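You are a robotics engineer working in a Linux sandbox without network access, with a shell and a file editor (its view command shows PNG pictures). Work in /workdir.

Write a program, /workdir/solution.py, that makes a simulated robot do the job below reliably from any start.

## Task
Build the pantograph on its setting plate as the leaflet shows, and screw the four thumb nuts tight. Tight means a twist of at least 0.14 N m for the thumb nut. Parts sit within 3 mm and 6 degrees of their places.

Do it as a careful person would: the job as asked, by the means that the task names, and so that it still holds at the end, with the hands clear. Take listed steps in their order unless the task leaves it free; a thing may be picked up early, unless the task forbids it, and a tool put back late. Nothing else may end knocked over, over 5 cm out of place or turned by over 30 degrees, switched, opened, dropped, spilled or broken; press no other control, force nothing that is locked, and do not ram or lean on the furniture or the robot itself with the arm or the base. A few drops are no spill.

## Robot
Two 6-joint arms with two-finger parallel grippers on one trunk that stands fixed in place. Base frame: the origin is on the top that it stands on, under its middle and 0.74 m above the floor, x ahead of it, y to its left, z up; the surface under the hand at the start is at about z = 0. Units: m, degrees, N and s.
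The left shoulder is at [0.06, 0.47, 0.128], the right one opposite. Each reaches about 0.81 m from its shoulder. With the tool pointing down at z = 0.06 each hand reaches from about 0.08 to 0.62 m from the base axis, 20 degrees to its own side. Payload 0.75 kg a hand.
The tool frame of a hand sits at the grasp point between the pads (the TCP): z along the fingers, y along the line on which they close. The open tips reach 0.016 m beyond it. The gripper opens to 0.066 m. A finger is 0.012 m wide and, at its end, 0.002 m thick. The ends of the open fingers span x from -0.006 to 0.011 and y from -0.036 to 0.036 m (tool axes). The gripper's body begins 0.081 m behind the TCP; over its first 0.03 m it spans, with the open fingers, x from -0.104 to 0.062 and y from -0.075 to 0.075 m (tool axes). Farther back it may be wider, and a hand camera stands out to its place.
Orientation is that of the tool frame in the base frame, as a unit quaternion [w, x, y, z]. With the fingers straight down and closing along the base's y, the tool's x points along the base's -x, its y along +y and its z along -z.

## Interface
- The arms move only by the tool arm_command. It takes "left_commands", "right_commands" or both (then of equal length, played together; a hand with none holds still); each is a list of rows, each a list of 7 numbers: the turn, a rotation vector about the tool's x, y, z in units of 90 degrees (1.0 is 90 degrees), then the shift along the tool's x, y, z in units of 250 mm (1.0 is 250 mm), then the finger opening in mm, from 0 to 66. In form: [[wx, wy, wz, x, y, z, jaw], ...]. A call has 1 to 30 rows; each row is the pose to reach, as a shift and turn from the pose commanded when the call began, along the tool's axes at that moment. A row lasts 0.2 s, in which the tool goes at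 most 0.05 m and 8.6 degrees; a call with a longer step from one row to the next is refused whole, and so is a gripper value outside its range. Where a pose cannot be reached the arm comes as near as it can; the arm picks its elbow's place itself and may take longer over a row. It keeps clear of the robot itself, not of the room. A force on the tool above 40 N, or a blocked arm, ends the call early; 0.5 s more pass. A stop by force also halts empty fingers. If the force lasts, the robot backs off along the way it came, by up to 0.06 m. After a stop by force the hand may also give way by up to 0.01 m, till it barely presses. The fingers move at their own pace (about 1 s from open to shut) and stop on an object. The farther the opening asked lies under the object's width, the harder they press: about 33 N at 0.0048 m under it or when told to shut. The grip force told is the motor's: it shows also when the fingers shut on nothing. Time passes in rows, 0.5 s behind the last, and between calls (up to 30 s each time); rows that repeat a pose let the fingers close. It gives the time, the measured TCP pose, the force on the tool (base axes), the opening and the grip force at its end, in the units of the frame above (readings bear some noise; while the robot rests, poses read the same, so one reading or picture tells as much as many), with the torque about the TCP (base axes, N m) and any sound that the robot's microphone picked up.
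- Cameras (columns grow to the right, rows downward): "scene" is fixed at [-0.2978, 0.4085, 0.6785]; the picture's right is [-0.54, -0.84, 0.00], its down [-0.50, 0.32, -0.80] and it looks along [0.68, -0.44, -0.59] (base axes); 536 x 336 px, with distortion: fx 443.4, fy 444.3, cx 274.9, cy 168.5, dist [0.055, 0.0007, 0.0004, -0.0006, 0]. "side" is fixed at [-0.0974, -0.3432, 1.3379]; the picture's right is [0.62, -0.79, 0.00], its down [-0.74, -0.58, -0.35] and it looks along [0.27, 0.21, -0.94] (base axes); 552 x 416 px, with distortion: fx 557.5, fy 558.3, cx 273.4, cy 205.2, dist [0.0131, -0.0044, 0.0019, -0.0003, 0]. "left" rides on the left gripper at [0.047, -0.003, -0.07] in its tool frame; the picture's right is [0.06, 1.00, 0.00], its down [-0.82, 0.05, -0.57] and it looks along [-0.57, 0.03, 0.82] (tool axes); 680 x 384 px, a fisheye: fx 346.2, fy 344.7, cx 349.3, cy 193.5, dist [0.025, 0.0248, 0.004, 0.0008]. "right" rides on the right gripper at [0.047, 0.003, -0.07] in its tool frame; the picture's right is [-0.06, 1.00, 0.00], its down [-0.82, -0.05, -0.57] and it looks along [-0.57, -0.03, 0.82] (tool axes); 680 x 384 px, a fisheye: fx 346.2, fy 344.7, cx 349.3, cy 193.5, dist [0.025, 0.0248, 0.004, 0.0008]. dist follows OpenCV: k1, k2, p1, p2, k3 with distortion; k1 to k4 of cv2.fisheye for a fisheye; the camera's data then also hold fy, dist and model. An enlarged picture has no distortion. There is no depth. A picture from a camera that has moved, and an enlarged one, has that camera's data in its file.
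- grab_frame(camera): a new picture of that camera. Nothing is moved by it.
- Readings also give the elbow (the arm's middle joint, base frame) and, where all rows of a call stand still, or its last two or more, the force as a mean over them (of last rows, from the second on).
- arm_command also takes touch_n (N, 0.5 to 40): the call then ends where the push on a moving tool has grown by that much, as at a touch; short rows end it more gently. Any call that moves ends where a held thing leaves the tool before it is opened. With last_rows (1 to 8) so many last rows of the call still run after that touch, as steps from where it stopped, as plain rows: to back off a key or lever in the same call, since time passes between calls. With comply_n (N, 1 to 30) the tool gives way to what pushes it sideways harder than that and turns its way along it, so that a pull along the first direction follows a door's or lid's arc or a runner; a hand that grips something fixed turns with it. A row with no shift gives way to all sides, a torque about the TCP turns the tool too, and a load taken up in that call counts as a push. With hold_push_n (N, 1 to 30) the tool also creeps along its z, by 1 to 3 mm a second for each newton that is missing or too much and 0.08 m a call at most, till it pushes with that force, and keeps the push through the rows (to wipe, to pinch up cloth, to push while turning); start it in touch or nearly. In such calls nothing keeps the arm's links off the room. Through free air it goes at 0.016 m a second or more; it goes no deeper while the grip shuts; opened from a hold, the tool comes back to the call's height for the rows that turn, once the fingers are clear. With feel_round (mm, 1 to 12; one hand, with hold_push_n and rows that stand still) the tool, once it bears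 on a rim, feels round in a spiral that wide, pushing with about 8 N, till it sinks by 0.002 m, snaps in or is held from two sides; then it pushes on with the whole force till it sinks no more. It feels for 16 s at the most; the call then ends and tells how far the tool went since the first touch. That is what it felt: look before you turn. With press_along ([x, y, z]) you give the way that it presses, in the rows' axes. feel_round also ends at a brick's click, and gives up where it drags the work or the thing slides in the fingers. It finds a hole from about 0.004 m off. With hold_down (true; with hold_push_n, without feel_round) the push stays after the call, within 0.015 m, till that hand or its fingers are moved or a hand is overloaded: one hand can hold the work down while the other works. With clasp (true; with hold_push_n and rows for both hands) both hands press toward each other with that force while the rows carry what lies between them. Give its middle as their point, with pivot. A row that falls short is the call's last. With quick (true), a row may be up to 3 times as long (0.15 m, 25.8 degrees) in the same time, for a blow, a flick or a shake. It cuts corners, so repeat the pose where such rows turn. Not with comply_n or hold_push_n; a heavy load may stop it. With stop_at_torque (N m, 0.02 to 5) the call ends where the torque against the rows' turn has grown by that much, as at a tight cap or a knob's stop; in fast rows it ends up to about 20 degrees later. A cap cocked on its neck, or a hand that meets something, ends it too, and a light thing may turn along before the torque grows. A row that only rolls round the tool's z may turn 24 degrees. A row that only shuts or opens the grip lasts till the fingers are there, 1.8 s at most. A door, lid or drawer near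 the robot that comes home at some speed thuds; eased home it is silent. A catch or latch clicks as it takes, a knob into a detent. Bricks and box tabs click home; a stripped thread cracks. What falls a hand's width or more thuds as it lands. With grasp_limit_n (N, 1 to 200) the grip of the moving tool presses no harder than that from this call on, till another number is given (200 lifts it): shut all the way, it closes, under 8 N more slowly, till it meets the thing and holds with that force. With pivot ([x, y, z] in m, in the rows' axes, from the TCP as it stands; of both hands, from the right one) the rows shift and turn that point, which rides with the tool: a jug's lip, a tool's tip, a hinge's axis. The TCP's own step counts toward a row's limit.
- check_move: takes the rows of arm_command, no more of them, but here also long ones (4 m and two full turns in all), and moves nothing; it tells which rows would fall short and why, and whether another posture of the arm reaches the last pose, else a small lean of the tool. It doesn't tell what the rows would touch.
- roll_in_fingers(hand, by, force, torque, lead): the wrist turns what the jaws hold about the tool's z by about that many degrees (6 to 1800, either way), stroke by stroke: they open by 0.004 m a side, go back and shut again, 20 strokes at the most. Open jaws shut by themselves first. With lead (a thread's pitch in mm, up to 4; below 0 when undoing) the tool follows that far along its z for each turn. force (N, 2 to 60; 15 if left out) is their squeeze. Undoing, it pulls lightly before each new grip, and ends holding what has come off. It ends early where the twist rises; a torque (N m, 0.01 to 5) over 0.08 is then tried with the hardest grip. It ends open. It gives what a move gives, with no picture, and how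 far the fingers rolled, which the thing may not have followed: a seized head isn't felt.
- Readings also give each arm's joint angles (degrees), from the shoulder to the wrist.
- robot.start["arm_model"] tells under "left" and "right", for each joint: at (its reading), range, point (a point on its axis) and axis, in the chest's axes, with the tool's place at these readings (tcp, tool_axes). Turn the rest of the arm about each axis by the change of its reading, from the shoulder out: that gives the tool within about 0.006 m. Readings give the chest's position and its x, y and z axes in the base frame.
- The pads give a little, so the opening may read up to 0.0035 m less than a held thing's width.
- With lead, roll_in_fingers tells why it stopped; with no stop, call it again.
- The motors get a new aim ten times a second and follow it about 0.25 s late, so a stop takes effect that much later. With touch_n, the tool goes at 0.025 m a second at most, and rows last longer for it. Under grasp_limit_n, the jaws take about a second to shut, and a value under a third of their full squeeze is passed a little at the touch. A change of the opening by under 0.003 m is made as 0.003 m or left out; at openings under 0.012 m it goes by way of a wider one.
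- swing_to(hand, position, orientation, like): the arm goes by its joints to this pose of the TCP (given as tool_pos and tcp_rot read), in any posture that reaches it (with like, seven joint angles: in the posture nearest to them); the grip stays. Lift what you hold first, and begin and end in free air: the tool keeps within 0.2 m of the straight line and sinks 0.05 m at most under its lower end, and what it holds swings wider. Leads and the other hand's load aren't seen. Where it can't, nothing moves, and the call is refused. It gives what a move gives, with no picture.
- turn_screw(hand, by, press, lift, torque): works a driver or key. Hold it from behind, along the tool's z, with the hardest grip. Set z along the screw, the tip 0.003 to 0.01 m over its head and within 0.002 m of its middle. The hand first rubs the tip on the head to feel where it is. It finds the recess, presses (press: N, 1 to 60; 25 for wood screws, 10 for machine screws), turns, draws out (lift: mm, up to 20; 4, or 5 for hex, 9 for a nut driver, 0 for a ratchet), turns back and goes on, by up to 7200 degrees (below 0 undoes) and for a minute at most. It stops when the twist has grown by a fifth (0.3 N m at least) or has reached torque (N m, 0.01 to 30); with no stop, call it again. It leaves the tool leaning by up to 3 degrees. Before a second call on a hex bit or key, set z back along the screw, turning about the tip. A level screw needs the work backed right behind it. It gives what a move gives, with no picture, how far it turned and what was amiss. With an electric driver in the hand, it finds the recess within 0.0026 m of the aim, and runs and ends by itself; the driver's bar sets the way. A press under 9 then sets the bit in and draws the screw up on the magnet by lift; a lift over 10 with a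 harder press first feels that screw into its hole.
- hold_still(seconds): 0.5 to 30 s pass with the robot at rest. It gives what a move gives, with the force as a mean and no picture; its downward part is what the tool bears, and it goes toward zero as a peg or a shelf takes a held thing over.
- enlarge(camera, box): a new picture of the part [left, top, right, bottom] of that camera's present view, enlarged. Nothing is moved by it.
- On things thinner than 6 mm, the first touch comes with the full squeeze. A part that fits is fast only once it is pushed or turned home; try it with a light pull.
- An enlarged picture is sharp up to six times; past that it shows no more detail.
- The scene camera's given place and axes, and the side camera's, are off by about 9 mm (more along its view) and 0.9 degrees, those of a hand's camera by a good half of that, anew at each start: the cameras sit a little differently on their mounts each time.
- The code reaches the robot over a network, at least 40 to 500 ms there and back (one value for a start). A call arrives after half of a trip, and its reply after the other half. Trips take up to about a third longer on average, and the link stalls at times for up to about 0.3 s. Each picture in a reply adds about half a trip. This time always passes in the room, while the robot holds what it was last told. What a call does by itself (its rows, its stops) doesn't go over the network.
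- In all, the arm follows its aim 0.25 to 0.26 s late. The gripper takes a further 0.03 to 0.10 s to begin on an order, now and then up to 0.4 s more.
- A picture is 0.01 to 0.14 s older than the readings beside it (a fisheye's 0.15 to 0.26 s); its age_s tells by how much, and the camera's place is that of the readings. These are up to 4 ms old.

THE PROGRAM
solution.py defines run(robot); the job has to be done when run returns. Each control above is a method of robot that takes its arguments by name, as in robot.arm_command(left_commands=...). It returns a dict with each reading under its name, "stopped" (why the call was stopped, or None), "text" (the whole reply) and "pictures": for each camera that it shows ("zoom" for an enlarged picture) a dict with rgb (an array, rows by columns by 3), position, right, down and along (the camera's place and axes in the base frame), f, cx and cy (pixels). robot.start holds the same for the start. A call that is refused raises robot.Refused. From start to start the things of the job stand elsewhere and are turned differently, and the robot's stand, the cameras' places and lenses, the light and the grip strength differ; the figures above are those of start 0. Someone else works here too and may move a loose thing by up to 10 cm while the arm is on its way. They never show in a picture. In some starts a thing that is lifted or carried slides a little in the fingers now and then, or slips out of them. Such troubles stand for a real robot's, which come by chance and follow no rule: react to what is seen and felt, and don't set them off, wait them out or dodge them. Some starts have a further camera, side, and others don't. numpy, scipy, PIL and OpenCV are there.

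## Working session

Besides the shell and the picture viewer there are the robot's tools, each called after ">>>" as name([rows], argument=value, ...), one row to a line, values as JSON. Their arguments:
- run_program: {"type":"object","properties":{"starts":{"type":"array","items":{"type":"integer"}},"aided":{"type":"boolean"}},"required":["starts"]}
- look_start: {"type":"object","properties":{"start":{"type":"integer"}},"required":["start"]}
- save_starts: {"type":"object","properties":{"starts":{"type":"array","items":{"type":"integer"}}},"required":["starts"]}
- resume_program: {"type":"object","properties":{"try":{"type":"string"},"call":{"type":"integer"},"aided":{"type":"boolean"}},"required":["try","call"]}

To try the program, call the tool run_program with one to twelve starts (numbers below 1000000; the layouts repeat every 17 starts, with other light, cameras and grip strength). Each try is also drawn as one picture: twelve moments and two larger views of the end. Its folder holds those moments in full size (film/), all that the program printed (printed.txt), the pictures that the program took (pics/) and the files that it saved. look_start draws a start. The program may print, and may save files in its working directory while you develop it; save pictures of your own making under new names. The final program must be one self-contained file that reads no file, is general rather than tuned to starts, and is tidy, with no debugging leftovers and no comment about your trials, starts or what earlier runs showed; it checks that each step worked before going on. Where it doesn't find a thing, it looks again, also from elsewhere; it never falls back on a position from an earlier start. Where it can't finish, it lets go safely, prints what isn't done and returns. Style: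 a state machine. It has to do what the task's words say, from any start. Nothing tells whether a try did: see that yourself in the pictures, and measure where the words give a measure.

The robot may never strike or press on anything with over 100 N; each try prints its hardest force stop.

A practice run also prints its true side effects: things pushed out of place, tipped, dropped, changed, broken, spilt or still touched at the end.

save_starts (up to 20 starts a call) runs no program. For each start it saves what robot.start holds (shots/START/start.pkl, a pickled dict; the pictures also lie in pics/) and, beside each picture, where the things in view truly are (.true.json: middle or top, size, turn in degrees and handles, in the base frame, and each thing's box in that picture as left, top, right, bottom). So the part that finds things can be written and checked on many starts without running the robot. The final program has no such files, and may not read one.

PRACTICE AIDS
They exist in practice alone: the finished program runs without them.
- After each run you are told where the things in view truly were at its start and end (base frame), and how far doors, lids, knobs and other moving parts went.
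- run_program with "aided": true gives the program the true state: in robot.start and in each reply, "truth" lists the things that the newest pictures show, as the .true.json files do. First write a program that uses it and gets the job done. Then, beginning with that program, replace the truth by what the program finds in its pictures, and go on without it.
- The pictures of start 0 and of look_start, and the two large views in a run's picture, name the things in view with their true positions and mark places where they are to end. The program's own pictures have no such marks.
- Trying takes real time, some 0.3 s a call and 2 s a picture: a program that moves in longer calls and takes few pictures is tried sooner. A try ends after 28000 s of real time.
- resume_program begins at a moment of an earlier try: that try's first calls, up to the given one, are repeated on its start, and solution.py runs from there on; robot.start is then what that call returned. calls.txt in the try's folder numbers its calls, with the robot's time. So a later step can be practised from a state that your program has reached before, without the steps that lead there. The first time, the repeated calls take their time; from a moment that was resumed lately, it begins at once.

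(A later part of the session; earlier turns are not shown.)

```bash
cd /workdir && ./lg 045_start6 170 "" | head -120
```

```text
[ 0 #0] find_plate left w 65.9
[ 106 #48] survey left w 65.9
[ 146 #64] long bar [ 0.09 329.92 13.38] tilt 1 
[ 146 #64] pencil bar [-12.16 281.72 13.94] tilt 1 
[ 146 #64] short bar [ -0.26 234.89 14.03] tilt 0 
[ 146 #64] short bar [ 0.21 378. 13.02] tilt 0 
[ 146 #64] nut [-145.03 -310.36 -5.96] tilt 5 
[ 146 #64] nut [ -60.53 -312.16 -5.6 ] tilt 1 
[ 146 #64] nut [ 27.83 -244.76 -1.94] tilt 49 
[ 146 #64] post [ -29.03 -234.11 -2. ] tilt 5 
[ 146 #64] nut [ 156.22 -373.94 -14.81] tilt 15 
[ 146 #64] post [-111.13 -383.01 -1.85] tilt 3 
[ 146 #64] post [ -24.18 -416.74 -11.15] tilt 29 
[ 146 #64] post [ 86.34 -325.08 -2.21] tilt 45 
[ 146 #64] choose right w 65.9
[ 146 #64] inspect post B right w 65.9
[ 159 #70] locate post sup 0.84 n 361 at [ -30.07 -235.07 -1.33] tilt 0.3 gap 0.6
[ 159 #70] plan post B right part [ -30.07 -235.07 -12. ] [ -0. -0. -126.96] lean 30 FINAL
[ 159 #70] pick post B right w 65.9
[ 168 #73] refit post sup 0.83 n 127 moved [0.08 0.11 0.09] [ 0.01 -0.04 -0.11]
[ 173 #77] settle 1.4,0.9,2.5 0.6,-0.4,0.9 j2 70 rot [ 0.07 0.06 -0.12] F [1.3, 0.8, 3.1]
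[ 176 #80] sink 1.1,-0.1,8.2 0.7,-0.5,4.7 0.9,-0.4,0.7 j2 70 rot [ 0.11 -0.06 -0.08] F [1.1, 0.4, 3.3]
[ 179 #82] carry post B right w 20.8
[ 187 #84] seat post B right w 20.8
[ 187 #85] refit post sup 0.85 n 97 moved [-0.05 0.15 -0.52] [-0.07 -0.15 0.03]
[ 187 #86] plate at seat [-0.33 -0.1 -0.03] [ 0.02 -0.03 -0.09]
[ 194 #92] settle 1.5,-1.2,2.1 0.3,0.6,0.9 0.1,-0.2,0.0 j2 43 rot [ 0.23 0.15 -0.06] F [1.4, 1.2, 2.4]
[ 200 #97] sink -0.2,-0.4,6.6 0.2,-0.1,3.3 0.1,0.5,0.9 0.1,0.6,0.8 0.1,0.6,0.6 j2 44 rot [0.33 0. 0.18] F [4.6, 4.5, 11.7]
[ 200 #98] refit post sup 0.74 n 97 moved [ 0.75 0.17 -2.17] [ 0.27 -1.08 0.08]
[ 200 #98] letgo [ 0.2 -0.02 2.86]
[ 203 #100] verify post B right w 33.9
[ 205 #102] plate at seat [-0.21 0.36 -0.13] [-0.04 -0.09 0.03]
[ 212 #105] plate at seat [ 0.36 -0.38 0.01] [-0. 0.01 -0.08]
[ 212 #105] refit post sup 0.73 n 277 moved [-0.23 -0.01 -0.24] [ 0.06 -0.93 -0.19]
[ 212 #105] choose post B right w 65.9
[ 212 #105] inspect post A right w 65.9
[ 225 #112] locate post sup 0.70 n 338 at [-110.67 -382.02 -1.29] tilt 0.6 gap 0.6
[ 225 #112] plan post A right part [-110.67 -382.02 -12. ] [ 0. 0. 136.47] lean 30 FINAL
[ 225 #112] pick post A right w 65.9
[ 231 #114] refit post sup 0.77 n 127 moved [-0.19 0.52 0.03] [ 0.08 -0.07 -0.22]
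[ 236 #118] settle 2.1,0.8,1.3 0.8,1.0,0.5 j2 111 rot [ 0.15 -0.15 0.18] F [1.0, 0.9, 3.9]
[ 240 #122] sink 0.9,0.7,8.0 -0.1,0.3,4.5 0.1,0.4,1.2 0.2,0.5,-0.8 j2 112 rot [ 0.03 -0.1 0.09] F [0.9, 1.1, 3.5]
[ 243 #124] carry post A right w 20.8
[ 251 #126] seat post A right w 20.8
[ 251 #127] refit post sup 0.90 n 96 moved [ 0.06 0.15 -0.24] [-0.01 -0.07 0.09]
[ 251 #128] plate at seat [-0.49 -0.19 -0.39] [-0.05 0. -0.12]
[ 259 #134] settle 1.4,-0.4,1.5 0.5,-0.4,0.6 0.1,-0.4,0.7 j2 38 rot [-0.06 -0.23 -0.09] F [1.7, 2.2, 3.9]
[ 265 #140] sink -0.1,0.1,6.6 0.1,-0.1,3.0 0.1,0.4,1.0 0.3,0.4,0.9 0.4,0.5,0.8 0.5,0.5,0.8 j2 39 rot [ 0.39 -0.17 -0.05] F [3.7, 4.0, 11.8]
[ 265 #141] refit post sup 0.74 n 96 moved [-0.01 0.02 0.06] [ 0.03 -0.49 -0.02]
[ 265 #141] letgo [0.56 0.59 0.8 ]
[ 269 #143] verify post A right w 33.9
[ 271 #145] plate at seat [ 0.25 0.24 -0.08] [-0.06 0.03 -0.06]
[ 278 #148] plate at seat [ 0.4 0.07 -0.15] [ 0.02 0.04 -0.14]
[ 278 #148] refit post sup 0.75 n 278 moved [-0.41 -0.23 -0.06] [-0.24 -0.36 -0.28]
[ 278 #148] choose post A right w 65.9
[ 278 #148] inspect post C right w 65.9
[ 291 #155] locate post sup 0.77 n 333 at [ -25.7 -418.35 -5.53] tilt 30.7 gap 0.1
[ 291 #155] plan post C right part [ -25.56 -413.24 -14.12] [ 11.93 -38.26 137.99] lean 31 FINAL
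[ 291 #155] pick post C right w 65.9
[ 305 #159] refit post sup 0.73 n 117 moved [0.59 0.48 0.04] [0.02 0.2 0.45]
[ 312 #165] settle 1.8,-0.8,1.8 1.5,-0.5,0.3 0.0,0.1,0.4 j2 125 rot [-0.11 -0.05 0.05] F [1.9, -0.5, 3.5]
[ 316 #169] sink 1.1,-2.6,6.5 0.6,-1.8,3.9 -0.2,-1.6,0.6 -0.5,-0.8,-1.5 j2 127 rot [-0.31 0.11 -0.18] F [0.8, -1.4, 4.1]
[ 319 #171] carry post C right w 20.8
[ 323 #172] seat post C right w 20.8
[ 323 #173] refit post sup 0.86 n 112 moved [-0.2 0.07 -0.22] [-0.23 0.92 0.03]
[ 323 #174] plate at seat [ 0.1 0.18 -0.23] [ 0.08 -0.05 -0.14]
[ 330 #180] settle 1.1,-0.4,2.0 0.6,-0.1,1.0 0.1,0.5,0.2 j2 54 rot [ 0.12 0.12 -0.07] F [0.8, 1.9, 3.2]
[ 333 #183] sink 0.2,-0.0,6.9 -0.1,-0.1,3.2 -0.0,-0.1,0.1 j2 55 rot [-0.05 0.11 0.02] F [-0.7, -0.4, 4.3]
[ 333 #184] refit post sup 0.85 n 91 moved [ 0.03 0.01 -0.03] [0.03 0.08 0.02]
[ 333 #184] letgo [-0.08 -0.13 0.13]
[ 337 #186] verify post C right w 33.9
[ 339 #188] plate at seat [ 0.34 0.25 -0.15] [ 0.02 -0.1 -0.06]
[ 346 #191] plate at seat [-0.2 -0.16 -0.09] [0.11 0.03 0.11]
[ 346 #191] refit post sup 0.79 n 285 moved [-0.34 -0.25 -0.22] [0.27 0.11 0.07]
[ 346 #191] choose post C right w 65.9
[ 346 #191] inspect post D right w 65.9
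[ 357 #197] locate post sup 0.78 n 309 at [ 87.18 -321.03 -0.96] tilt 0.3 gap 1.0
[ 357 #197] plan post D right part [ 87.18 -321.03 -12. ] [ -0. 0. -165.73] lean 0 FINAL
[ 357 #197] pick post D right w 65.9
[ 360 #199] refit post sup 0.79 n 155 moved [ 0.11 -0.14 0.04] [-0.05 0.11 0.12]
[ 363 #201] settle 1.0,0.1,2.3 j2 86 rot [-0.09 -0.12 -0.21] F [2.0, 0.9, 3.2]
[ 367 #205] sink 1.1,-0.2,9.9 1.0,-0.3,6.4 1.3,-0.2,2.4 1.0,-0.3,0.2 j2 87 rot [-0.13 -0.26 -0.2 ] F [1.2, 0.6, 2.8]
[ 370 #207] carry post D right w 20.8
[ 375 #209] seat post D right w 20.8
[ 375 #210] refit post sup 0.84 n 123 moved [-0.04 0.11 0.06] [-0.12 0.1 0.35]
[ 375 #211] plate at seat [0.17 0.33 0.39] [0.08 0.06 0. ]
[ 383 #217] settle 1.3,-0.1,2.2 0.7,0.3,0.8 -0.1,-0.5,0.6 j2 40 rot [0.03 0.16 0.06] F [1.9, 2.2, 3.9]
[ 386 #220] sink -0.1,-0.3,6.7 0.2,-0.0,3.1 0.2,-0.1,-0.1 j2 41 rot [0.03 0.15 0.07] F [0.9, 2.8, 5.3]
[ 386 #221] refit post sup 0.70 n 104 moved [ 0.52 0.1 -0.68] [0.01 0.02 0.03]
[ 386 #221] letgo [ 0.08 -0.63 0.62]
[ 390 #223] verify post D right w 33.9
[ 391 #225] plate at seat [ 0.45 -0.15 0.13] [ 0.08 0.03 -0.02]
[ 395 #227] plate at seat [0.61 1.09 0.2 ] [ 0.06 0.03 -0.07]
[ 395 #227] refit post sup 0.72 n 275 moved [-0.37 -0.34 -0.28] [-0.41 0.54 0.31]
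[ 395 #227] choose post D right w 65.9
[ 395 #227] inspect long bar right w 65.9
[ 412 #234] fit_bar long bar sup 0.96 n 337 [ 0.09 330. 9.88] [ 1.28 0.05 -0.04] -> [ -0.37 331.06 10.34] [-0.28 -0.11 0.03]
[ 412 #234] plan long bar left part [ -0.37 331.06 10.34] [-0.28 -0.11 0.03] lean 0 FINAL
[ 412 #234] pick long bar left w 65.9
[ 419 #237] refit long bar sup 0.96 n 149 moved [ 0.34 -0.47 -0.04] [ 0. 0.12 -0.19]
[ 424 #241] settle 1.6,-0.9,2.0 1.0,-0.1,1.0 j2 124 rot [-0.15 -0.24 0.19] F [1.4, -1.0, 3.9]
[ 431 #248] sink 0.0,0.2,8.3 0.2,-0.1,5.2 -0.0,0.1,1.5 -0.0,0.0,1.4 -0.0,0.0,1.4 0.1,0.0,1.3 0.1,-0.1,1.2 j2 125 rot [-0.16 -0.12 0.4 ] F [-7.3, 1.0, 33.8]
[ 432 #249] PRINT pick: the left arm stopped: stopped in row 1 (left hand): the force on the tool passed its limit at 49 N (the readings are from after the stop); the co
[ 432 #249] recover long bar left w 25.6
[ 435 #251] choose long bar left w 29.8
[ 435 #251] inspect long bar left w 29.8
[ 444 #256] fit_bar long bar sup 0.96 n 344 [ -0.03 330.59 10.3 ] [-0.27 0.01 -0.17] -> [ 0.08 336.49 10.01] [-0.57 -0.02 1.45]
[ 444 #256] plan long bar left part [ 0.08 336.49 10.01] [-0.57 -0.02 1.45] lean 1 FINAL
[ 444 #256] pick long bar left w 65.6
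[ 450 #259] refit long bar sup 0.96 n 150 moved [-0.18 -0.13 -0.02] [ 0.01 -0.1 -0.13]
[ 455 #263] settle 1.3,-0.1,2.0 0.8,-0.8,1.0 j2 114 rot [ 0.29 -0.3 -0.03] F [0.2, 0.2, 3.7]
[ 461 #269] sink 0.3,-0.5,8.2 0.7,-0.4,4.5 0.3,-0.5,1.7 0.3,-0.6,1.6 0.4,-0.6,1.6 0.4,-0.7,1.5 j2 115 rot [ 0.27 -0.3 0.41] F [-4.7, 1.0, 24.2]
[ 464 #271] carry long bar left w 16.6
[ 473 #274] seat long bar left w 16.6
[ 473 #275] refit long bar sup 0.96 n 111 moved [0.61 0.17 0.29] [-0. -0.13 -0.27]
[ 473 #276] plate at seat [0.9 0.13 0.01] [ 0.02 0.03 -0.22]
[ 478 #280] settle 0.7,-1.0,2.2 -0.3,-0.4,0.9 j2 87 rot [ 0.08 -0.09 -0.36] F [0.9, -2.3, 2.9]
[ 486 #288] sink 0.2,-0.2,23.9 0.2,-0.5,20.0 0.3,-0.5,16.4 -0.1,0.0,13.4 0.0,-0.2,9.7 0.2,-0.4,5.9 0.2,-0.4,2.8 0.2,-0.6,-0.1 j2 89 rot [-0.04 -0.03 -0.3 ] F [0.4, -1.
[ 486 #289] refit long bar sup 0.88 n 102 moved [ 0. 0.11 -0.01] [-0.01 -0. 0.12]
[ 486 #289] letgo [ 0.12 -0.68 -0.03]
```

```bash
cd /workdir && cat src/s00_header.py src/s40_arm.py src/s75_skills.py
```

```text
import cv2
import numpy as np
from scipy.optimize import least_squares
from scipy.spatial.transform import Rotation
# ---------------------------------------------------------------- the arms


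class Mishap(Exception):
    """A step did not go as planned."""


class NoWay(Mishap):
    """A move was not begun, for want of room or reach."""


class Chain:
    """Kinematics in degrees: heading, shoulder dip, elbow bend, forearm roll, wrist bend, roll."""

    def __init__(self, model, chest, side):
        shoulder, elbow, wrist = np.array(model["point"])[[1, 3, 5]]
        self.shoulder = shoulder + chest
        self.links = length(np.diff([shoulder, elbow, wrist, model["tcp"]], axis=0))
        self.signs = np.array([-side, 1, 1, -side, 1, -side])
        q = self.joints(pose(np.transpose(model["tool_axes"]), np.add(model["tcp"], chest)))
        self.zeros = np.delete(model["at"], 2) - self.signs * q

    def readings(self, q):
        """The same angles as the robot counts them."""
        return np.insert(self.signs * q + self.zeros, 2, 0)

    def forward(self, q):
        q = np.moveaxis(q, -1, 0)
        upper, fore, hand = shift(x=self.links)
        return (pose(p=self.shoulder) @ turn("z", q[0]) @ turn("y", q[1]) @ upper
                @ turn("y", q[2]) @ fore @ turn("x", q[3]) @ turn("y", q[4]) @ turn("x", q[5])
                @ hand @ turn("y", 90))

    def joints(self, T, least_bend=0.0):
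        """Joint angles for tool poses; a wrist that is out of reach is drawn in on its level."""
        a, b, c = self.links
        wrist = T[..., :3, 3] - c * T[..., :3, 2] - self.shoulder
        longest = a * a + b * b + 2 * a * b * np.cos(np.radians(least_bend))
        h = wrist[..., 2]
        r = np.minimum(length(wrist[..., :2]), np.sqrt(np.maximum(longest - h * h, 0)))
        bend = np.arccos(np.clip((r * r + h * h - a * a - b * b) / (2 * a * b), -1, 1))
        dip = -np.arctan2(h, r) - np.arctan2(b * np.sin(bend), a + b * np.cos(bend))
        q = [heading(wrist), np.degrees(dip), np.degrees(bend)]
        W = inverse(turn("z", q[0]) @ turn("y", q[1] + q[2])) @ T @ turn("y", -90)
        rest = [np.arctan2(W[..., 1, 0], -W[..., 2, 0]), np.arccos(np.clip(W[..., 0, 0], -1, 1)),
                np.arctan2(W[..., 0, 1], W[..., 0, 2])]
        return np.stack(q + list(np.degrees(rest)), -1)


class Calibration:
    """Where an arm's tool and camera truly are, learnt from sightings of the plate and fingers.

    The unknowns are the joints' offsets, the camera's mount and the robot's place by the plate.
    """

    USUAL_BASE = shift(-0.34, 0, TABLE)
    DOUBT = np.r_[np.full(6, 2.5), spread(0.6, 6), spread((0.05, 0.05, 30), (200, 200, 0.5))]

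    def __init__(self, chain, mount):
        self.chain, self.given_mount = chain, mount
        self.x = np.zeros(18)
        self.sightings = {"plate": [], "fingers": []}

    def base(self):
        return twist(self.x[12:]) @ self.USUAL_BASE

    def mount(self):
        return self.given_mount @ twist(self.x[6:12])

    def tool(self, q):
        return self.base() @ self.chain.forward(q + self.x[:6])

    def joints(self, T, least_bend=0.0):
        return self.chain.joints(inverse(self.base()) @ T, least_bend) - self.x[:6]

    def add(self, kind, q, view, fit):
        camera = inverse(fit.T) @ view.pose
        information = adjoint(camera).T @ (fit.information + np.eye(6)) @ adjoint(camera)
        covariance = np.linalg.inv(information) + np.diag(spread(0.08, 0.2) ** 2)
        self.sightings[kind].append((q, camera, np.linalg.cholesky(np.linalg.inv(covariance)).T))
        stacks = {kind: [np.array(column) for column in zip(*rows)]
                  for kind, rows in self.sightings.items() if rows}

        def misfit(x):
            self.x = x
            terms = [x / self.DOUBT]
            for kind, (q, camera, weight) in stacks.items():
                expected = self.tool(q) @ self.mount() if kind == "plate" else self.mount()
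                terms.append((weight @ untwist(inverse(camera) @ expected)[..., None]).ravel())
            return np.concatenate(terms)

        self.x = least_squares(misfit, self.x, x_scale=self.DOUBT, loss="soft_l1", f_scale=2,
                               ftol=1e-4, max_nfev=40).x


class Arm:
    """One arm. Poses are true ones in the plate's frame; only the aim is in the robot's terms."""

    LEAST_BEND, WIDEST = 10.0, 0.0655
    RUN_UP = np.array([0.6, 2.2, 3.0, -1.6, -4.0, 1.0])  # enough to cross each joint's friction
    LIMITS = np.array([(-150, 150), (-170, -12), (11, 160), (-120, 120), (14, 121), (-170, 170)])

    def __init__(self, robot, name):
        self.robot, self.name, self.side = robot, name, 1 if name == "left" else -1
        start = robot.start
        self.chain = Chain(start["arm_model"][name], start["chest position"], self.side)
        self.take(start)
        self.jaw = min(self.width, self.WIDEST)
        self.picture = picture = start["pictures"][name]
        U, _, Vt = np.linalg.svd(np.array([picture[k] for k in ("right", "down", "along")]).T)
        mount = inverse(self.chain.forward(self.q)) @ pose(U @ Vt, picture["position"])
        self.calibration = Calibration(self.chain, mount)
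        self.tint = 0.0
        self.sag = self.lag(self.q)[0]
        self.guess_aim()

    @property
    def tool(self):
        return self.calibration.tool(self.q)

    @property
    def shoulder(self):
        return apply(self.calibration.base(), self.chain.shoulder)

    def take(self, reply):
        w, x, y, z = reply[self.name + "_tcp_rot"]
        R = Rotation.from_quat([x, y, z, w]).as_matrix()
        self.q = self.chain.joints(pose(R, reply[self.name + "_tool_pos"]))
        self.width = reply[self.name + "_grip_width"]
        self.twist = -R[:, 2] @ reply[self.name + "_torque"]
        return reply

    def strain(self, T):
        """A cost for holding tool poses that grows toward the joints' limits; inf beyond them."""
        q = self.calibration.joints(T)
        spare = np.minimum(q - self.LIMITS[:, 0], self.LIMITS[:, 1] - q) / [10, 5, 23, 50, 12, 30]
        spare = np.concatenate([spare, self.link_gap(q)[..., None] / 0.02 - 0.6], -1)
        cost = np.clip(1 - spare, 0, 1) ** 2 @ [1, 1, 4, 1, 1, 1, 1] + 0.2 * (q[..., 5] / 170) ** 2
        return np.where(spare.min(-1) < 0, np.inf, cost)

    def link_gap(self, q):
        """How far the back of the elbow is from the wall, or the arm from the camera pole."""
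        q = q + self.calibration.x[:6]
        upper = pose(p=self.chain.shoulder) @ turn("z", q[..., 0]) @ turn("y", q[..., 1])
        elbow = apply(self.calibration.base() @ upper, [(0.32, -0.045, 0.088), (0.32, 0.045, 0.088)])
        line = np.linspace(self.chain.shoulder, apply(self.chain.forward(q), [0, 0, -0.2]), 30)
        return np.minimum(elbow[..., 1].min(-1) - WALL, length(line[..., :2]).min(0) - 0.06)

    def joints_for(self, T):
        """Joint angles for a tool pose, or for the nearest one that the arm can take."""
        q = self.calibration.joints(T, self.LEAST_BEND)
        return np.clip(q, self.LIMITS[:, 0] - 2, self.LIMITS[:, 1] + 2)

    def lifted(self, T, height):
        """The tool pose T raised by the shoulder alone, so that the elbow stays as it is bent."""
        dip = np.degrees(height / length(T[:3, 3] - self.shoulder))
        return self.calibration.tool(self.joints_for(T) - [0, dip, 0, 0, 0, 0])

    def lag(self, q):
        """How far the aim must lead each joint: for its sag, and either way for its friction."""
        load = 3.5 + 10 * length(apply(self.chain.forward(q), [0, 0, -0.2])[:2] - self.chain.shoulder[:2])
        return (np.array([0.03, 0.1 - 0.146 * load, -0.42, 0, 0, 0]),
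                np.array([0.08, 0.22 + 0.05 * load, 0.3, 0.15, 0.15, 0.15]))

    def guess_aim(self):
        self.aim = self.chain.forward(self.q + self.lag(self.q)[0])

    def play(self, aims, **options):
        """Send the aim through these poses, in as many rows and calls as that takes."""
        steps = [self.aim]
        for aim in aims:
            far, turned = distance(steps[-1], aim)
            count = int(max(far / 0.04, turned / 7)) + 1
            steps.extend(blend(steps[-1], aim, np.arange(1, count + 1) / count))
        for first in range(1, len(steps), 16):
            part = np.array(steps[first:first + 16])
            x = untwist(inverse(self.aim) @ part)
            rows = np.c_[x[:, :3] / (np.pi / 2), x[:, 3:] / 0.25, np.full(len(x), self.jaw / MM)]
            self.arrive(self.robot.arm_command(**{self.name + "_commands": rows.tolist()}, **options), part[-1])

    def arrive(self, reply, aim):
        self.take(reply)
        self.aim = aim
        if reply["stopped"]:
            self.guess_aim()
            raise Mishap(f"the {self.name} arm stopped: {reply['stopped']}")

    def follow(self, path):
        """Lead the joints along a path of angles."""
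        sag, band = self.lag(self.q)
        way = np.clip((self.chain.joints(self.aim) - self.q - sag) / band, -1, 1)
        aims = []
        for before, q in zip([self.q, *path], path):
            way = np.clip(way + (q - before) / 0.3, -1, 1)
            sag, band = self.lag(q)
            aims.append(self.chain.forward(q + sag + way * band))
        self.play(aims + aims[-1:])
        if np.abs(self.chain.joints(self.aim)[:3] - self.q[:3] - sag[:3]).max() > 1.8:
            self.guess_aim()

    def joint_path(self, start, end):
        far = distance(self.chain.forward(start), self.chain.forward(end))[0]
        count = int(max(far / 0.03, np.abs(end - start).max() / 5.5)) + 1
        return start + (end - start) * np.arange(1, count + 1)[:, None] / count

    def swing(self, T):
        self.follow(self.joint_path(self.q, self.joints_for(T)))

    def slide(self, T, step=0.015):
        """Go straight to a nearby pose."""
        count = int(distance(self.tool, T)[0] / step) + 1
        poses = blend(self.tool, T, np.arange(1, count + 1) / count)
        self.follow(self.joints_for(poses))

    def aim_joints(self, q):
        """Aim the joints at these very angles, which rows of tool poses would only come near."""
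        aim = self.chain.forward(q)
        x, y, z, w = Rotation.from_matrix(aim[:3, :3]).as_quat()
        try:
            reply = self.robot.swing_to(hand=self.name, position=aim[:3, 3].tolist(), orientation=[w, x, y, z],
                                        like=self.chain.readings(q).tolist())
        except self.robot.Refused:
            return self.play([aim])
        self.arrive(reply, aim)

    def settle(self, T, tolerance, least=1):
        """Land on a nearby pose, each joint from the same side every time, till the tool is there.

        Going to and fro more than once also shows how far the joints sag there, apart from friction.
        """
        goal, leads = self.joints_for(T), []
        sag, band = self.lag(goal)
        aim = goal + sag + np.sign(self.RUN_UP) * band
        for landing in range(1, 6):
            for angles in (aim - self.RUN_UP, aim):
                self.aim_joints(angles)
                leads.append(angles - self.q)
            if landing > 1:
                self.sag = np.mean(leads[2:], 0)
            if landing >= least and length((T - self.tool)[:2, 3]) < tolerance:
                break
            aim = aim + 0.6 * (goal - self.q)
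            tolerance *= 1.2

    def sink(self, T, up=UP):
        """Come straight down to T, or till the tool bears on something; gives how far short that is."""
        def height():
            return (self.tool - T)[:3, 3] @ up

        def joints_at(level):
            return self.joints_for(pose(p=level * up) @ T)

        level = height()
        lead = np.where([0, 1, 1, 0, 1, 0], self.chain.joints(self.aim), self.q) - joints_at(level)
        while height() > 0.7 * MM and height() - level < 4.5 * MM:
            level -= np.clip(height(), 1.5 * MM, 3.5 * MM)
            self.aim_joints(joints_at(level) + lead)
        return height()

    def holds(self, kind):
        return -4.5 * MM < self.width - kind.width < 2.5 * MM

    def set_jaw(self, opening, force=200):
        self.jaw = opening
        self.play([self.aim] * 2, grasp_limit_n=force)

    def roll(self, degrees, step, torque):
        """Roll the wrist on; gives whether the torque against it grew by so much, which ends the roll."""
        angles = np.arange(step, degrees + step / 2, step)
        rows = [[0, 0, angle / 90, 0, 0, 0, self.jaw / MM] for angle in angles.tolist()]
        reply = self.robot.arm_command(**{self.name + "_commands": rows}, stop_at_torque=torque)
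        met = "torque" in (reply["stopped"] or "")
        self.arrive({**reply, "stopped": None} if met else reply, self.aim @ turn("z", angles[-1]))
        return met

    def look(self, points=None):
        """A picture from the hand, enlarged to show these points if any are given."""
        camera = self.tool @ self.calibration.mount()
        if points is None:
            picture = self.robot.grab_frame(camera=self.name)["pictures"][self.name]
        else:
            lens = View(self.picture, camera)
            uv = lens.project(points)
            low, high = uv.min(0), uv.max(0)
            half = np.clip((high - low).max() / 2, 57, lens.size[1] / 2)
            middle = np.clip((low + high) / 2, half, lens.size - half)
            box = [int(value) for value in np.r_[middle - half, middle + half]]
            picture = self.robot.enlarge(camera=self.name, box=box)["pictures"]["zoom"]
        view = View(picture, camera)
        view.q, view.opening, view.tint = self.q, self.width, self.tint
        return self.update(view)

    def sees(self, tools, points):
        """Which points the camera would show past the open fingers from these tool poses."""
        lens = View(self.picture, self.calibration.mount())
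        for side in (-1, 1):
            lens.hide(finger_outline(self.WIDEST, side), 0.04)
        return lens.shows(lens.project(apply(inverse(tools), points)), 15)

    def update(self, view):
        """Give a picture its pose and the mask of the fingers by the present calibration."""
        tool = self.calibration.tool(view.q)
        view.pose = tool @ self.calibration.mount()
        view.hidden[:] = 0
        margin = 0.006 if self.calibration.sightings["fingers"] else 0.06
        for side in (-1, 1):
            view.hide(apply(tool, finger_outline(view.opening, side)), margin)
        return view
# ---------------------------------------------------------------- looking and handling

def ball(middle, radius):
    return middle + radius * np.vstack([np.eye(3), -np.eye(3)])


def way_out(tool):
    """The steepest way up in the plane of the pads."""
    return unit(UP - tool[:3, 1] * tool[2, 1])


def backed_off(tool, far):
    return pose(p=far * way_out(tool)) @ tool


def park(arm, scene):
    rest = arm.chain.joints(hand_down((0.30, arm.side * 0.50, 0.25), 0))
    if np.abs(rest - arm.q).max() > 5:
        arm.jaw = arm.WIDEST
        travel(arm, arm.calibration.tool(rest), scene.obstacles())


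def look_from(arm, scene, points, far, earlier=()):
    """Bring the camera to see these points, if it can from another side than earlier pictures."""
    tools, cost = viewpoints(arm, points, far, scene.obstacles())
    sight = (tools @ arm.calibration.mount())[:, :3, 3] - points.mean(0)
    for view in earlier:
        cost += np.maximum(35 - angle_between(sight, view.pose[:3, 3] - points.mean(0)), 0) / 8
    arm.jaw = arm.WIDEST
    for index in np.argsort(cost)[:6]:
        try:
            return travel(arm, tools[index], scene.obstacles())
        except NoWay:
            continue
    raise NoWay(f"the {arm.name} camera cannot get a view")


def picture_of(arm, part):
    """A wide picture of a bar, or an enlarged one of a small part."""
    return arm.look(None if part.kind.is_bar else ball(part.middle, part.kind.radius + 0.008))


def refit(views, part, scene, frame, *spreads):
    """Fit a part that can only have moved a little, in the axes of a frame, from its known pose.

    A further spread is tried only where the one before gives a poor fit.
    """
    shape, others, best = part.kind.shape, scene.occluders(part), []
    for sigmas in spreads:
        prior, poses = (part.T, inverse(part.T) @ frame, sigmas), scatter(part.T, frame, sigmas, 1500)
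        fits = [fit_shape(views, shape, part.T, (10, 8, 6, 4, 3, 3), others, prior)]
        for scales in ((8, 6, 4, 3, 3), (3, 4, 3, 3)):
            T = best_pose(views[0], shape, poses, scales[0], others)
            fits.append(fit_shape(views, shape, T, scales, others, prior))
        best = [max(best + fits, key=lambda fit: fit.merit)]
        if best[0].support > 0.62:
            break
    return best[0]


def sight_plate(view, scene, unsure=None):
    """Follow the plate, with what is built on it: it may have slid, and the arm may be a little off."""
    T, built = scene.plate, [part for part in scene.parts if part.job and part is not unsure]
    work = Assembly([(PLATE, np.eye(4), -0.5 * MM)]
                    + [(part.kind.shape, inverse(T) @ part.T, -0.1 * MM) for part in built])
    others = [(part.kind.shape, part.T, 0.3 * MM) for part in scene.parts if part not in built]
    if scene.plate_lost:
        for size, mrad in ((40, 30), (12, 16), (4, 8)):
            T = best_pose(view, work, scatter(T, T, spread((0, 0, size / 4), (size, size, 0)), 4000), mrad)
    T = shift(*T[:2, 3]) @ turn("z", heading(T[:3, 0]))
    fit = fit_shape([view], work, T, (16, 12, 8, 6, 4, 4, 4), others,
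                    (T, np.eye(4), spread((0.15, 0.15, 0.6), (2.5, 2.5, 0.6))))
    if fit.support < 0.45:
        scene.plate_lost = True
        raise Mishap("the plate is not where it was")
    scene.move_plate(fit.T)


# ---------------------------------------------------------------- turning nuts

STROKE_ANGLE = 308
TIGHT = 0.27  # N m as read: well over the 0.14 that is asked, since the wrist's friction is in it


def turning_pose(arm, nut):
    """Tool pose at the start of a stroke; it leans a little where that keeps the elbow bent."""
    point = np.r_[nut.middle[:2], (NUT_SEAT + nut.T[2, 3]) / 2 + 10.5 * MM]
    leans = np.arange(0, 12, 0.25)
    tools = (hand_down(point, heading(point - arm.shoulder), -leans)
             @ shift(z=-11 * MM) @ turn("z", -STROKE_ANGLE / 2))
    bends = np.maximum(arm.calibration.joints(tools)[:, 2], 1)
    return tools[((leans / 4) ** 2 + (28 / bends) ** 3).argmin()]


def tip_height(tool):
    return apply(tool, [0, 0, 0.016])[2]


def grips_well(arm, nut, clear=3 * MM):
    """Whether the pads have the nut's rim, with their tips clear of the bar under it."""
    return arm.holds(NUT) and NUT_SEAT + clear < tip_height(arm.tool) < nut.T[2, 3] + 7.5 * MM


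class Stance:
    """An arm that stands over a nut and moves only its shoulder and its roll, and so stays centred."""

    def __init__(self, arm):
        self.arm, self.q = arm, arm.q + arm.sag

    def aim(self, dip=0.0, roll=None):
        roll = self.arm.q[5] if roll is None else roll
        self.arm.aim_joints(np.r_[self.q[0], self.q[1] + dip, self.q[2:5], roll])

    def bear_down(self, roll=None):
        """Weigh lightly on the gripped nut, so that its post stays in the pocket."""
        self.aim(self.arm.lag(self.q)[1][1] + 0.3, roll)

    def turn_back(self, height):
        """Roll the open hand back. Near full stretch its height wanders, so it goes over the top."""
        arm = self.arm
        if arm.q[2] > 38 and abs(tip_height(arm.tool) - height) < 1.3 * MM:
            return self.aim(0, self.q[5])
        self.aim(-2.2)
        self.aim(-2.2, self.q[5])
        dip = arm.q[1] + arm.sag[1] + arm.lag(self.q)[1][1] - self.q[1]
        while (over := tip_height(arm.tool) - height) > 1 * MM and dip < 2.5:
            dip += np.degrees(max(0.6 * over, 1.5 * MM) / length(arm.tool[:3, 3] - arm.shoulder))
            self.aim(dip, self.q[5])
        self.q[1] = arm.q[1] + arm.sag[1]
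        self.aim()

    def draw_tight(self, nut):
        """Turn the gripped nut in small steps; gives whether it came tight before it began to slip."""
        arm = self.arm
        place, roll = arm.tool[:2, 3], arm.q[5]
        while roll < STROKE_ANGLE / 2 and length(arm.tool[:2, 3] - place) < 2.5 * MM:
            roll += np.clip((TIGHT - arm.twist) / 0.02, 2.5, 12)
            self.bear_down(roll)
            if not grips_well(arm, nut, 2.2 * MM):
                break
            if arm.twist > TIGHT:
                return True
        return False
```

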